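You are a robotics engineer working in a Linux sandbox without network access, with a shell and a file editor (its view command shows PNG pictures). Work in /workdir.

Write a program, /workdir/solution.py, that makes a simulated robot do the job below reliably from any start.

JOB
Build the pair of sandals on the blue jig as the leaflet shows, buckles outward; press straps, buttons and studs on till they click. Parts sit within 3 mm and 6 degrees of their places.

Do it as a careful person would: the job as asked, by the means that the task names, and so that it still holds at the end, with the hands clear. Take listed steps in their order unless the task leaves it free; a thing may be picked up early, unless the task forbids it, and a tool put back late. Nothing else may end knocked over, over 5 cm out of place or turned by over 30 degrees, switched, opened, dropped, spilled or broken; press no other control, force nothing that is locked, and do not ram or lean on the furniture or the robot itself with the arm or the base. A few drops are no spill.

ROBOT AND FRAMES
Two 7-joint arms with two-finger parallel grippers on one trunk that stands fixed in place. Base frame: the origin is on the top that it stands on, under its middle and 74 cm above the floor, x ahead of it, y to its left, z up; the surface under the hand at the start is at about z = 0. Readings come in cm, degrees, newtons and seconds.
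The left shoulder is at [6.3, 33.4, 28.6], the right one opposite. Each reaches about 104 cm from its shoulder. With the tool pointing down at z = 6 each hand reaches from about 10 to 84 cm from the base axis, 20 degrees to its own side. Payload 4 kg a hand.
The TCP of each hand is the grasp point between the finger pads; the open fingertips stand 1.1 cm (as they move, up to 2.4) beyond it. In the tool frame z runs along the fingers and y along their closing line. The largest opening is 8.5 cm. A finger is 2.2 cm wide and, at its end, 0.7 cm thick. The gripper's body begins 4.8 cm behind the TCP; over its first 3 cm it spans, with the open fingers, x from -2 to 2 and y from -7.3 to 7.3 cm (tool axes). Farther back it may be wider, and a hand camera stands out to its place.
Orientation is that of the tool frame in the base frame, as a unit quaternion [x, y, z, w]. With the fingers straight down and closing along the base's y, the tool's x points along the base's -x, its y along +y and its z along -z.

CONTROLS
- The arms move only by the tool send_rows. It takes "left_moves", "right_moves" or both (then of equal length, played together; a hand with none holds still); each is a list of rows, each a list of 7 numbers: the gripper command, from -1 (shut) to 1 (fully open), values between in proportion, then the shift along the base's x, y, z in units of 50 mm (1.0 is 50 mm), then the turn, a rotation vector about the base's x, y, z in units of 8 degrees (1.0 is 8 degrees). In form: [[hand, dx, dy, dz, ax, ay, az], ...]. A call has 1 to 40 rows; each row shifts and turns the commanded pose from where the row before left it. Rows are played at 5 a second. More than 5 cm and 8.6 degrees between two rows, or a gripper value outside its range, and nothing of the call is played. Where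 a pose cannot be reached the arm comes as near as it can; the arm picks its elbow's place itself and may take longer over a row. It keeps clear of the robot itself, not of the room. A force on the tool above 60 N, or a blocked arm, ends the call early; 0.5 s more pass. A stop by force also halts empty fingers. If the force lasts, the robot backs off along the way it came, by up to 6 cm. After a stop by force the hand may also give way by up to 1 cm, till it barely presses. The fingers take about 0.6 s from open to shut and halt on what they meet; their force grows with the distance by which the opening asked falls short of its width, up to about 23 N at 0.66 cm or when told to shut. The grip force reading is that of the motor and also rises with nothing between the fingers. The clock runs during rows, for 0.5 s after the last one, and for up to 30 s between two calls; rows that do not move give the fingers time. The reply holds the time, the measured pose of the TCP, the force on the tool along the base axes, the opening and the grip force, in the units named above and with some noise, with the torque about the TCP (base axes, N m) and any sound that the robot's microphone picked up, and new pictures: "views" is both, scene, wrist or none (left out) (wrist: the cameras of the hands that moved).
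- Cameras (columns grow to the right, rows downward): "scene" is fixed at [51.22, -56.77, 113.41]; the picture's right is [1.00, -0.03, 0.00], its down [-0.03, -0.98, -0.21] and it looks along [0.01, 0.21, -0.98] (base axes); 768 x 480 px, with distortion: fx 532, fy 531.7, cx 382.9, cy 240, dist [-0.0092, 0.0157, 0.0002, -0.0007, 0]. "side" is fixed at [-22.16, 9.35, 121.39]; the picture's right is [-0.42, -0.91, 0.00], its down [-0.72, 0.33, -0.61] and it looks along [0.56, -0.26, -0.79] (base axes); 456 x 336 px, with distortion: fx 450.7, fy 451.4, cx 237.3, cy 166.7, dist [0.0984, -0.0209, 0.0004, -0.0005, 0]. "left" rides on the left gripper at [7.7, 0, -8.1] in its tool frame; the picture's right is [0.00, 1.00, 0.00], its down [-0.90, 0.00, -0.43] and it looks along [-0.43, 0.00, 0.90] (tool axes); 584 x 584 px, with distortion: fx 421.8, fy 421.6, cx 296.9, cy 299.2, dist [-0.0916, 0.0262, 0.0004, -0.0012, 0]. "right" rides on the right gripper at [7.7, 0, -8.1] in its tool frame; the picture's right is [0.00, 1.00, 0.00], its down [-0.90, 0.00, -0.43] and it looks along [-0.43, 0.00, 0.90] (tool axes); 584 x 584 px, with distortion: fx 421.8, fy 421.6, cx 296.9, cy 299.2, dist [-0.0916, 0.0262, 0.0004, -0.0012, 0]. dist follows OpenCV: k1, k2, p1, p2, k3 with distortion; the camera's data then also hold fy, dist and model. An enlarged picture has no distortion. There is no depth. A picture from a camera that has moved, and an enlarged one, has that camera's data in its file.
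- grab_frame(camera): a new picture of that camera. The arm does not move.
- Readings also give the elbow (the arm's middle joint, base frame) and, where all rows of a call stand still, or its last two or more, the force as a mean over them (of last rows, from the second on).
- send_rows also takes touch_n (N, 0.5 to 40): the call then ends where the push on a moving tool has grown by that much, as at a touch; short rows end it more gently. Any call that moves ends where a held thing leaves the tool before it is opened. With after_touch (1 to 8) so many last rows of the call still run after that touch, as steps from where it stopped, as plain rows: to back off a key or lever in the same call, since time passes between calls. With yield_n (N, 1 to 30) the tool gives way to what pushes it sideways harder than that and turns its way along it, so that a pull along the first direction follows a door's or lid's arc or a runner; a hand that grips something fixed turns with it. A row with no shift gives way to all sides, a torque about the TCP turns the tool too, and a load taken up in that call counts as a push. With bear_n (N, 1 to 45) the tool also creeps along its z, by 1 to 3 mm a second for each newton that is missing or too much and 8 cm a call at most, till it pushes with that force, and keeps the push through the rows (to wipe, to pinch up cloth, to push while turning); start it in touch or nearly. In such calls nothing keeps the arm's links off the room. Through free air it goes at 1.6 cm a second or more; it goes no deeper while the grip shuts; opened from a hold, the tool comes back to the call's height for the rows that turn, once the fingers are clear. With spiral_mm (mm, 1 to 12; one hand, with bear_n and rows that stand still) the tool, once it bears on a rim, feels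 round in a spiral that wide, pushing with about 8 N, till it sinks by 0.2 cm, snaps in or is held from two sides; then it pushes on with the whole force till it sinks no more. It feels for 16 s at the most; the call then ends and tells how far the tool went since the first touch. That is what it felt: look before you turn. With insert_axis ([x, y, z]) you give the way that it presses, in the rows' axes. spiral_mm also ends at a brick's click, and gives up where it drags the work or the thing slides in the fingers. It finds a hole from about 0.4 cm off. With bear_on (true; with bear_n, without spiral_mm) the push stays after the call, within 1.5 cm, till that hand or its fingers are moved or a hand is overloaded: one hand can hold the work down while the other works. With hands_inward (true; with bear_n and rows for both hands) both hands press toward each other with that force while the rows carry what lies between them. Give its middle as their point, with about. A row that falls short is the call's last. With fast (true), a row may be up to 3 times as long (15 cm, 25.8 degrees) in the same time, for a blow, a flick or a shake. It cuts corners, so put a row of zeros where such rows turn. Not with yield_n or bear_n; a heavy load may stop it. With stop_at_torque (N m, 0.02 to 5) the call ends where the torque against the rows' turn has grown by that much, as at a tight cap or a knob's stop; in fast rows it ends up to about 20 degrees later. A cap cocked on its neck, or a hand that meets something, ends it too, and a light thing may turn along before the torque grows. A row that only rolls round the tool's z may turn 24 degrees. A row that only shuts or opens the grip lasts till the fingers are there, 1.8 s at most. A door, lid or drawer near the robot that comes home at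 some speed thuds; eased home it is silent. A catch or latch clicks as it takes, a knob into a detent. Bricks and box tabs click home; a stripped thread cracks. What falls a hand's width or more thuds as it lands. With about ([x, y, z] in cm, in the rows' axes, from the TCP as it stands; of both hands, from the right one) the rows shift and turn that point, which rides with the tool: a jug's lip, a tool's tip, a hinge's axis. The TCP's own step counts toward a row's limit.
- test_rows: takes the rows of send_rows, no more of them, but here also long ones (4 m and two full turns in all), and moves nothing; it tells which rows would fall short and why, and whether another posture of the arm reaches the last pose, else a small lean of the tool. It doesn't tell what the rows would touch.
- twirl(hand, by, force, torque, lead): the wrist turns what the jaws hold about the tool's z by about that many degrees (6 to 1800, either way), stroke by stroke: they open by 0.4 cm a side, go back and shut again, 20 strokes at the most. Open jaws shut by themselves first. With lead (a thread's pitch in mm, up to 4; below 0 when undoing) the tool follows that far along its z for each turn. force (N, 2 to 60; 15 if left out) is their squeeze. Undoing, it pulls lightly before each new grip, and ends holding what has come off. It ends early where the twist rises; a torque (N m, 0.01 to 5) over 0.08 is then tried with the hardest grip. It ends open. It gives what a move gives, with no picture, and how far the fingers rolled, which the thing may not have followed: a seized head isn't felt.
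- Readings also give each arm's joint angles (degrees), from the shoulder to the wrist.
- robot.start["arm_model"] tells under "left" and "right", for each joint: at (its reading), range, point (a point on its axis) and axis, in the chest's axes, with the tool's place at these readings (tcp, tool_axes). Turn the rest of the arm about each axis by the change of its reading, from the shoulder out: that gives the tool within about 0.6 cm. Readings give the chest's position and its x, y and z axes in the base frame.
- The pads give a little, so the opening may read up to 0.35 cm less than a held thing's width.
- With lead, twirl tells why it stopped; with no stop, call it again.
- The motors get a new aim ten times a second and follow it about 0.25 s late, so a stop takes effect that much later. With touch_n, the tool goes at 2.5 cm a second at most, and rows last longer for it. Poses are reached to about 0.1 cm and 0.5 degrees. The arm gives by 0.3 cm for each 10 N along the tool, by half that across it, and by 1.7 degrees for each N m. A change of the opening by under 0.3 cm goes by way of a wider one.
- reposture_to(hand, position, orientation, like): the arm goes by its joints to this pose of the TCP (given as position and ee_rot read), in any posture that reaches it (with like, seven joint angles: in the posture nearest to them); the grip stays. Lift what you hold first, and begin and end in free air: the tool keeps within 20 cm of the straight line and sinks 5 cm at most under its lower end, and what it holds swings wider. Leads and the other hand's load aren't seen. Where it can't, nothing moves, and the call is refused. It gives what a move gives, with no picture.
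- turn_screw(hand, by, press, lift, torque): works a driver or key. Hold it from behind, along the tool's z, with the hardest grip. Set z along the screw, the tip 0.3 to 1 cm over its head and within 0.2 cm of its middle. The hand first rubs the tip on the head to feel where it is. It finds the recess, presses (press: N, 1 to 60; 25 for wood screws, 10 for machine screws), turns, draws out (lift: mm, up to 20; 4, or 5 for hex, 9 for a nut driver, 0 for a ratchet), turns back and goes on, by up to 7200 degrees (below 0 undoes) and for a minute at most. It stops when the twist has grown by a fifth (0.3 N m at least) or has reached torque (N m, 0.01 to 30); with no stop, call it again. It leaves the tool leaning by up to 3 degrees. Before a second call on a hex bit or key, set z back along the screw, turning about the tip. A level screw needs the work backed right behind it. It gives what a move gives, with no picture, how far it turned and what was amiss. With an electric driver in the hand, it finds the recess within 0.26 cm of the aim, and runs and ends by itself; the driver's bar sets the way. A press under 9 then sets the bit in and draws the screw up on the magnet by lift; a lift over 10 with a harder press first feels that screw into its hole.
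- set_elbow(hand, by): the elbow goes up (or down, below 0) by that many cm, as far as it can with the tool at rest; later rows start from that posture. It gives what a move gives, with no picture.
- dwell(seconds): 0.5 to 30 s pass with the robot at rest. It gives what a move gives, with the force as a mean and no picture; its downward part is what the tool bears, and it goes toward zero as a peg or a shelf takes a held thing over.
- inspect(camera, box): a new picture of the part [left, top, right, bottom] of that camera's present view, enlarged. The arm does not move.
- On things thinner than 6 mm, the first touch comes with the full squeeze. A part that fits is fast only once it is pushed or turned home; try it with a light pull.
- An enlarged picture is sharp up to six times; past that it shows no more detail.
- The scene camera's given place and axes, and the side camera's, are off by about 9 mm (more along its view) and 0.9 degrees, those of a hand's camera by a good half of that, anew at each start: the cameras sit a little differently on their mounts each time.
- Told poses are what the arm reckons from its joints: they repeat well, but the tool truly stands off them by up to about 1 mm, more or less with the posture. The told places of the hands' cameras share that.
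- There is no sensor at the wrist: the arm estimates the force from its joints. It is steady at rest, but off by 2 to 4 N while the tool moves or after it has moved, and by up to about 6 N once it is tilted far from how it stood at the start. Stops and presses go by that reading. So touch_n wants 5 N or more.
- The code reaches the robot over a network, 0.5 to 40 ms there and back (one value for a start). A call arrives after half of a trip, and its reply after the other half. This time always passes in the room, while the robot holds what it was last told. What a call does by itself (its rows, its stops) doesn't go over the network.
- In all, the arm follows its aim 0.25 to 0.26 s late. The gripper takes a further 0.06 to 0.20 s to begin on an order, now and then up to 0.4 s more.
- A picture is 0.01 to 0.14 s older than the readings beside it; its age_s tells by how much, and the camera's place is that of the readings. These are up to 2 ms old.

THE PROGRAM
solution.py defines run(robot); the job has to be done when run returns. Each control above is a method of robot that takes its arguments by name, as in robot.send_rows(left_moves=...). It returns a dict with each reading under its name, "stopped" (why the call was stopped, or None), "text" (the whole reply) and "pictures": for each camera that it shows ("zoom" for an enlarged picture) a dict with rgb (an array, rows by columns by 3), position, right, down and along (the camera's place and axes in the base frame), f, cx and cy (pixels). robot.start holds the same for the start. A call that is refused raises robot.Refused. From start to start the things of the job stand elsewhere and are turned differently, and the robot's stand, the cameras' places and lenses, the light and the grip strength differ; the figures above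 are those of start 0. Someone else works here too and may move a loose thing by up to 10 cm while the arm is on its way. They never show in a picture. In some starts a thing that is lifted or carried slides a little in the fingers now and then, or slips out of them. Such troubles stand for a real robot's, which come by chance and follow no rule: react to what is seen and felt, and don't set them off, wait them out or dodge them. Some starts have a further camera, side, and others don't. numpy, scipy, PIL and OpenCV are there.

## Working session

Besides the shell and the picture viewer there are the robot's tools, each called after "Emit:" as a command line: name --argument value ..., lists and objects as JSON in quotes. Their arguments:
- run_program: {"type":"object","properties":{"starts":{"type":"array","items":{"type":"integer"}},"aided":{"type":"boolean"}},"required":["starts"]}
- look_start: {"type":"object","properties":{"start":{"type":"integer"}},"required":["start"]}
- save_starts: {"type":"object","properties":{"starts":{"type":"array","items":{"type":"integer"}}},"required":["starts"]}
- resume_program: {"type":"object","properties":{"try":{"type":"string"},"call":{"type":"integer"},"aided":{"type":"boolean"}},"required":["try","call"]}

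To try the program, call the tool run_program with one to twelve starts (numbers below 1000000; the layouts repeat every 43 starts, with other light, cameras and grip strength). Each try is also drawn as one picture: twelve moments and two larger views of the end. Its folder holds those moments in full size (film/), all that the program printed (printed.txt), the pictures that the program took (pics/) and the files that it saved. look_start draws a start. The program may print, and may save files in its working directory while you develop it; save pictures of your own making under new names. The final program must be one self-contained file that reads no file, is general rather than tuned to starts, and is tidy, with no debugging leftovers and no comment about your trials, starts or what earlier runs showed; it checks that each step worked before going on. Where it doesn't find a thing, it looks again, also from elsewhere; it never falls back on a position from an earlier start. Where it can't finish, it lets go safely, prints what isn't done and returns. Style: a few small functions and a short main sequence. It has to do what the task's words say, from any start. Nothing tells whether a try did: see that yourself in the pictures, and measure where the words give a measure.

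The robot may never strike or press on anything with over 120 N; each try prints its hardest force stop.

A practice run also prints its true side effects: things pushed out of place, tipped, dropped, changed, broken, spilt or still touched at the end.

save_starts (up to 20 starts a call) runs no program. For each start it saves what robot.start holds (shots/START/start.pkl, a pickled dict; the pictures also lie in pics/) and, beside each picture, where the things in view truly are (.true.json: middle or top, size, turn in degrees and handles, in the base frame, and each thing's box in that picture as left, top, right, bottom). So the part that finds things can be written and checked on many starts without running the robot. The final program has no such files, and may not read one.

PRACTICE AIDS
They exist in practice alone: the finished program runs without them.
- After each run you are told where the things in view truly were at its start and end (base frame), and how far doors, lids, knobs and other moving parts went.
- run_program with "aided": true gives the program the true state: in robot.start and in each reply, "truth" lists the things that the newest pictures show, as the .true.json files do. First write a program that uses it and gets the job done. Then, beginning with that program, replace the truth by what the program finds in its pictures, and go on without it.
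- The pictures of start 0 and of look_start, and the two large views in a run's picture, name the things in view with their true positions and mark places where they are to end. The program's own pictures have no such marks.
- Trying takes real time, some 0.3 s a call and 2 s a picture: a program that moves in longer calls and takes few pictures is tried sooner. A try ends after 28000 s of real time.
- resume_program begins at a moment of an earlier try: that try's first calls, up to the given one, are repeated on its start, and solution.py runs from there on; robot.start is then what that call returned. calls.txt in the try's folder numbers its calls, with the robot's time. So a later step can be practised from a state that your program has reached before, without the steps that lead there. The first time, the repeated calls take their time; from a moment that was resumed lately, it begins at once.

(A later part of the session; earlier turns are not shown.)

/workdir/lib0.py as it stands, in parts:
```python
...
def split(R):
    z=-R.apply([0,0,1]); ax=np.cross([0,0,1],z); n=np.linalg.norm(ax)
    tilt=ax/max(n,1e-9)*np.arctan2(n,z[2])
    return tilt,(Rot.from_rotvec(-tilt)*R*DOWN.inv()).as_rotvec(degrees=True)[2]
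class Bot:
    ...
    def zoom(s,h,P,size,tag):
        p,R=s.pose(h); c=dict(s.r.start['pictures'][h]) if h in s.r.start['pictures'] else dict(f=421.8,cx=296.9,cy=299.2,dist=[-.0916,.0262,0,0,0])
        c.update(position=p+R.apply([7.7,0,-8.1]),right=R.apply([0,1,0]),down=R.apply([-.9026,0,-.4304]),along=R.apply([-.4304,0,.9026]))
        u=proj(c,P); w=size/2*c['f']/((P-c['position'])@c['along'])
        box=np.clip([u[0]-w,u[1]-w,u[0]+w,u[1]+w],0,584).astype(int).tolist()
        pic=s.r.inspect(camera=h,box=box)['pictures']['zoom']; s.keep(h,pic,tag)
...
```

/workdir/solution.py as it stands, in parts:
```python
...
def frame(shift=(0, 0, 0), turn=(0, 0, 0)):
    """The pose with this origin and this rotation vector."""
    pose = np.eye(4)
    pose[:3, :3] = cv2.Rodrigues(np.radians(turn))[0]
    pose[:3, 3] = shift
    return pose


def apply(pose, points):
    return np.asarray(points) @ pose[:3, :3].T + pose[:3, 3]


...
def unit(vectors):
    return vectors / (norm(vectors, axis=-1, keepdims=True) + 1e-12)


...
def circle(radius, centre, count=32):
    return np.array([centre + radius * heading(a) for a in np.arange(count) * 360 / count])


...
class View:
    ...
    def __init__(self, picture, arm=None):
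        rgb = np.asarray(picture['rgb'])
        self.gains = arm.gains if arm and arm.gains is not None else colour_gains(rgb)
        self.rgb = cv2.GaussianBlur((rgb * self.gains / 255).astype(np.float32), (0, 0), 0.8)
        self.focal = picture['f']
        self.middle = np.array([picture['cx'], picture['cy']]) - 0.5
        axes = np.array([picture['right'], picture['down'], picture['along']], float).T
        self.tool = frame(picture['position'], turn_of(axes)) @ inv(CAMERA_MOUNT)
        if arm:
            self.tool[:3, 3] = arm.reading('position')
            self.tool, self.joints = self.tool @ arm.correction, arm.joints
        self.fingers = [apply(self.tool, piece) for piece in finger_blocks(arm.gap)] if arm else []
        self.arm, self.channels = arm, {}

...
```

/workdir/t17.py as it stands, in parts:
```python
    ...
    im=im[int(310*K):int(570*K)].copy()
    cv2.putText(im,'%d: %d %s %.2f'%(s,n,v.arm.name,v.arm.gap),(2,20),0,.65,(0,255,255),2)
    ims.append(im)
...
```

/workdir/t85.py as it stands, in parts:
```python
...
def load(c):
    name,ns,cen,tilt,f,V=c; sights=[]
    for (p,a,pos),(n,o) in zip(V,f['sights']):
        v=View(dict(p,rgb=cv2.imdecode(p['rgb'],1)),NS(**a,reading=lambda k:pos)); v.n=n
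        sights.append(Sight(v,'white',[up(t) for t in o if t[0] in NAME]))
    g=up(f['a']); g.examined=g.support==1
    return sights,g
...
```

View /workdir/v/ends.png

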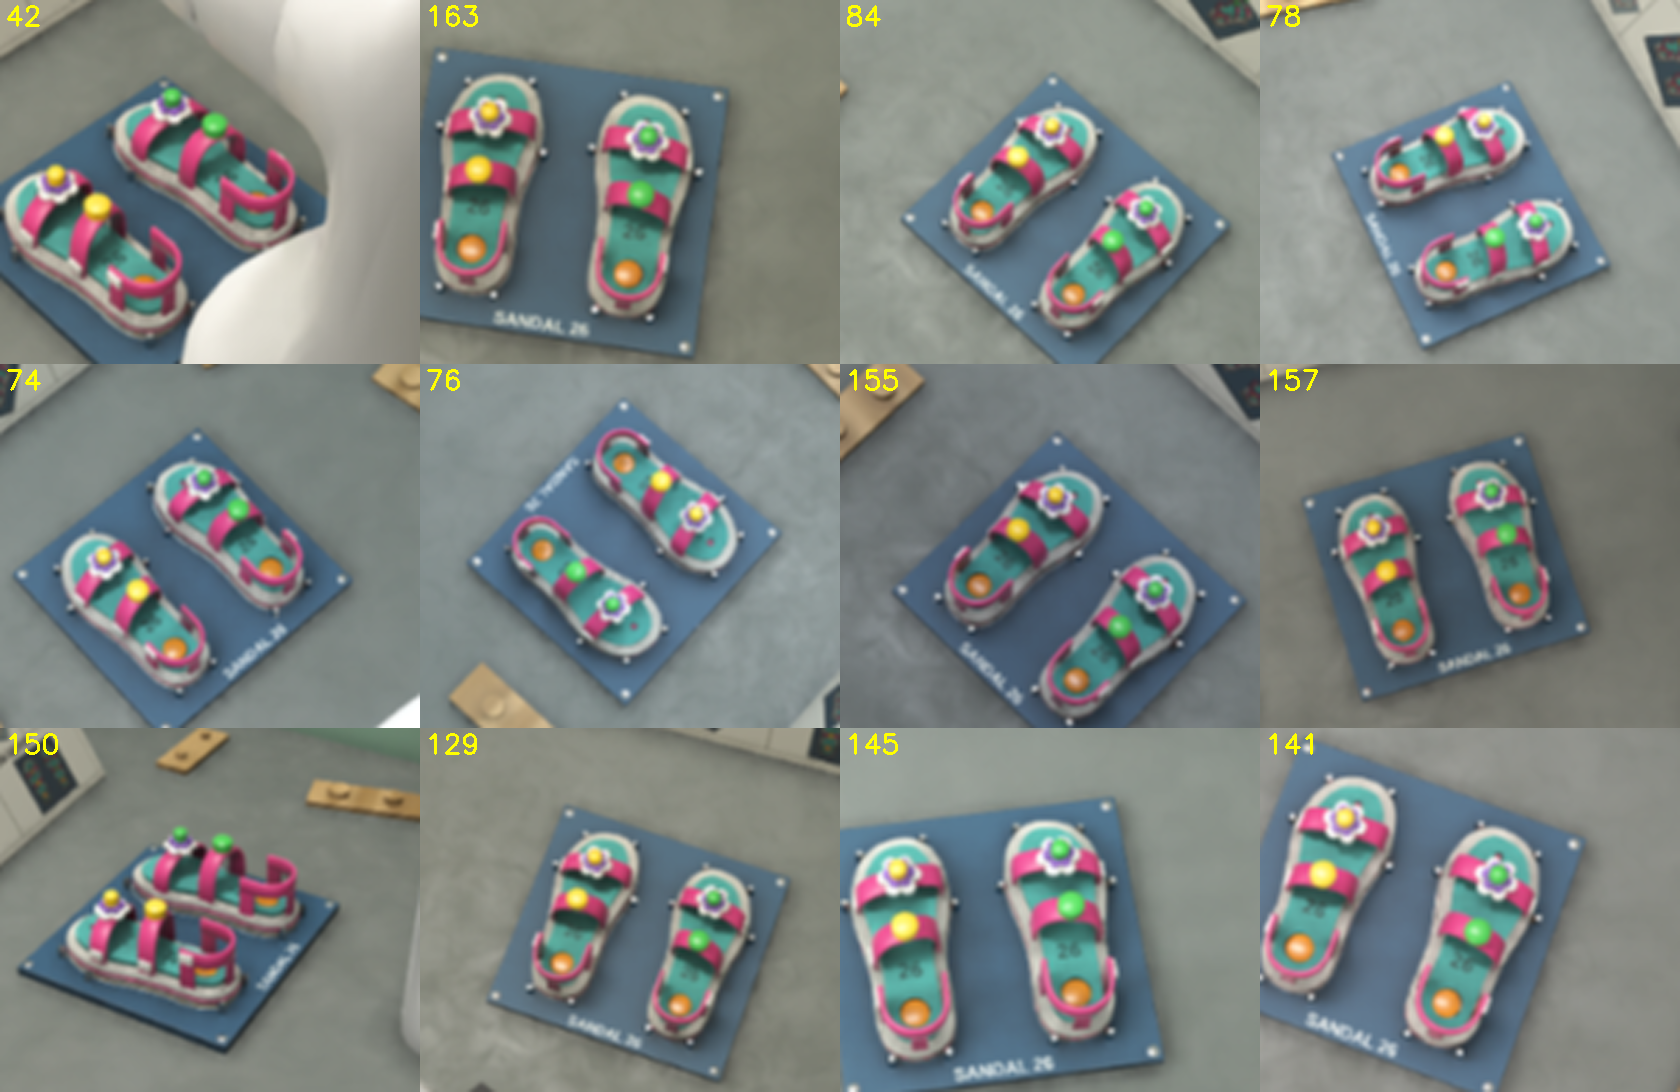

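View /workdir/v/m.png

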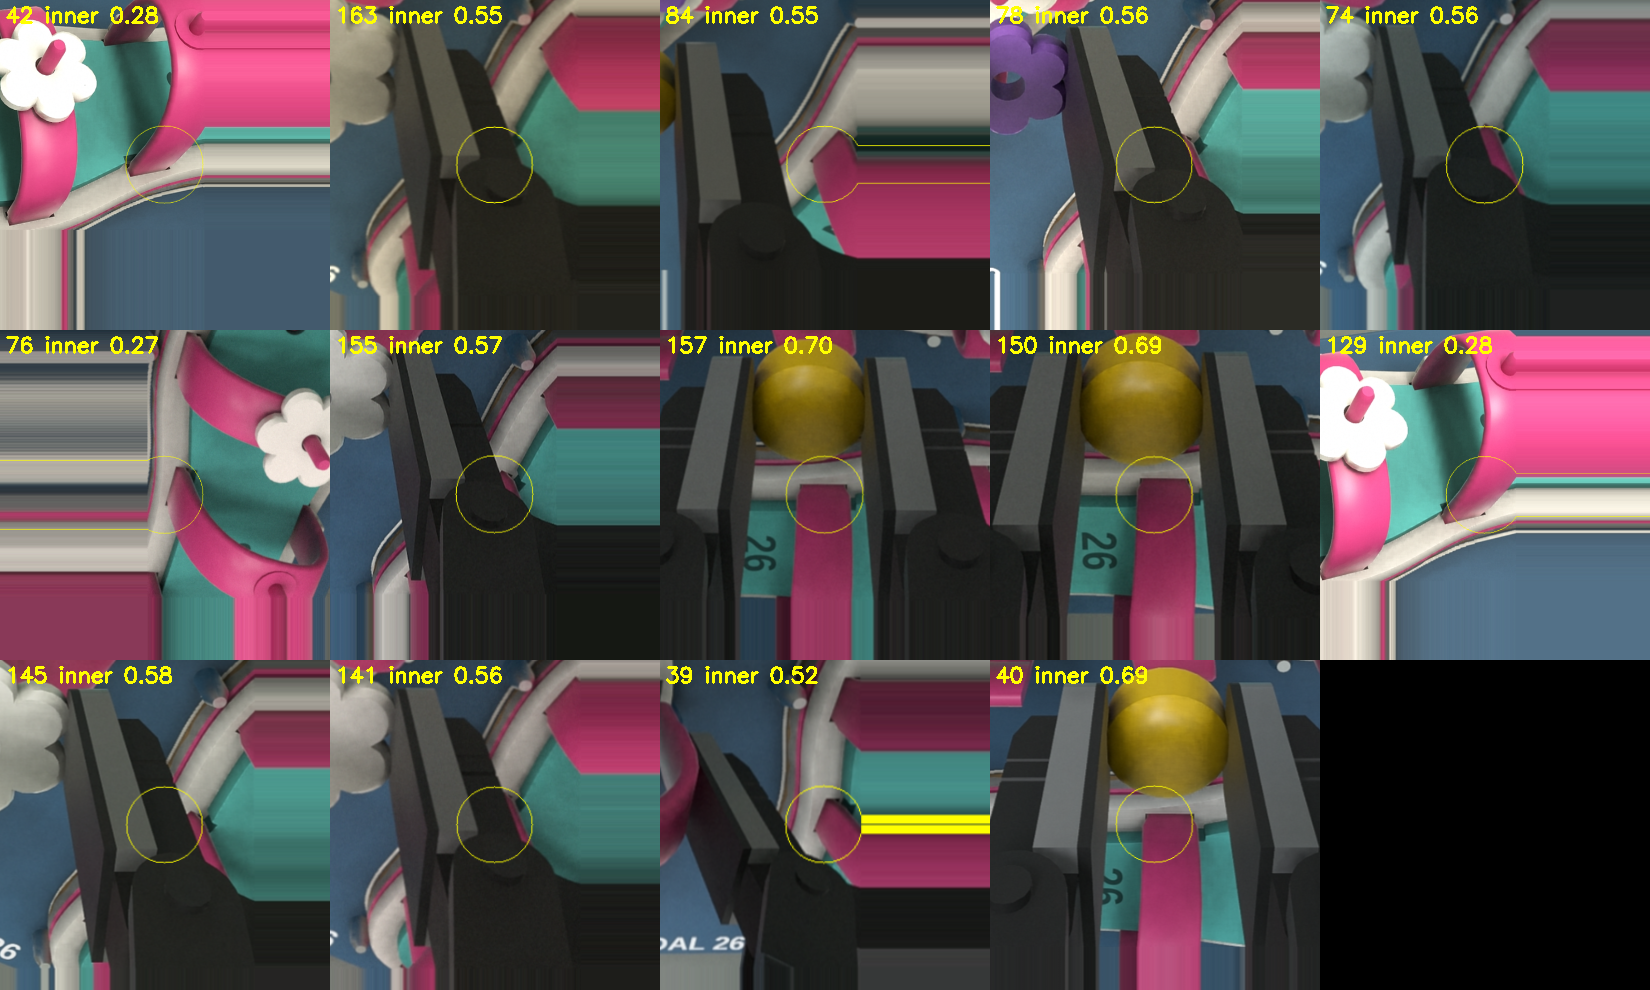

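```bash
cd /workdir && python3 - <<'E'
import cv2,numpy as np,glob,json
from solution import *
R={163:(28.5,-13.7,-90),78:(51.1,-24.9,-46),74:(51.2,-24.9,-46),155:(33.5,-8.7,-89),145:(33.6,-8.6,-90),141:(51.1,-24.8,-46)}
ims=[]
for s,(x,y,t) in R.items():
    P=frame((x,y,1.0),t*Z); fs=sorted(glob.glob('runs/041_start%d/pics/*zoom.json'%s),key=lambda f:int(f.split('/')[-1].split('_')[0]))[-68:]
    C=[]
    for f in fs:
        p=json.load(open(f)); 
        for side in (1,-1):
            q=apply(P,[0.04+2.7*side,-0.685-0.4*side,2.55]); d=q-np.array(p['position']); z=d@p['along']
            if z<5: continue
            u,v=p['cx']+p['f']*(d@p['right'])/z,p['cy']+p['f']*(d@p['down'])/z
            if 15<u<570 and 15<v<570: C.append((-unit(d)@P[:3,0]*side,f,u,v,p['f']/z,side))
    for face,f,u,v,k,side in sorted(C,reverse=True):
        a=cv2.imread(f.replace('.json','.png')); pa=cv2.getRectSubPix(a,(int(1.2*k),)*2,(u,v)).astype(int)
        if ((pa[...,2]-pa[...,1])>40).mean()>0.3: break
    a=cv2.copyMakeBorder(a,400,400,400,400,0); u+=400; v+=400; cv2.circle(a,(int(u),int(v)),int(1.3*k),(0,255,255),1)
    c=cv2.resize(cv2.getRectSubPix(a,(int(9*k),)*2,(u,v)),(330,330)); cv2.putText(c,'%d %s %.2f'%(s,'outer' if side>0 else 'inner',face),(5,22),0,.7,(0,255,255),2); ims.append(c)
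cv2.imwrite('v/m.png',np.vstack([np.hstack(ims[k:k+3]) for k in (0,3)]))
E
cmp solution.py solution_041.py && echo same; grep -nE 'truth|open\(|pickle|imwrite|debug|trial' solution.py; grep -c slipped runs/041_*/printed.txt | tr '\n' ' '; cat runs/041_*/printed.txt | sed -E 's/the (left |right |yellow |green )?[a-z]+( [a-z]+)? (slipped|is no)/X \3/' | sort | uniq -c
```

```text
same
runs/041_start129/printed.txt:0 runs/041_start141/printed.txt:1 runs/041_start145/printed.txt:0 runs/041_start150/printed.txt:3 runs/041_start155/printed.txt:0 runs/041_start157/printed.txt:0 runs/041_start163/printed.txt:1 runs/041_start42/printed.txt:0 runs/041_start74/printed.txt:0 runs/041_start76/printed.txt:0 runs/041_start78/printed.txt:9 runs/041_start84/printed.txt:3      12 Both sandals are built.
      5 Setback: X is no longer where it was.
     17 Setback: X slipped out of the fingers.
      1 Setback: neither hand can get at the heel cushion.
      1 Setback: the fingers missed the right toe strap.
```

View /workdir/v/m.png

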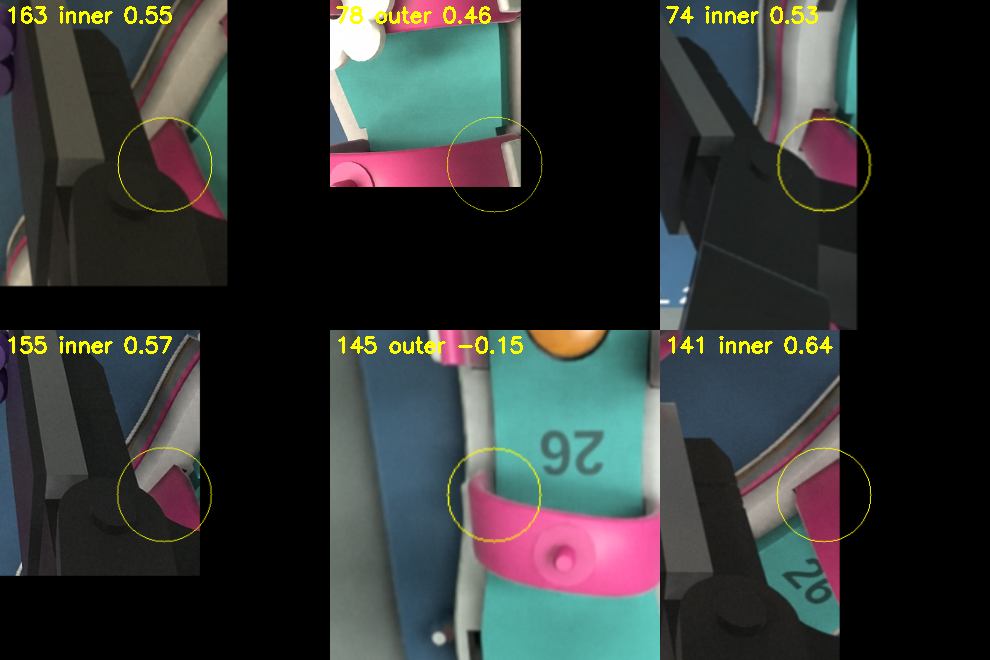

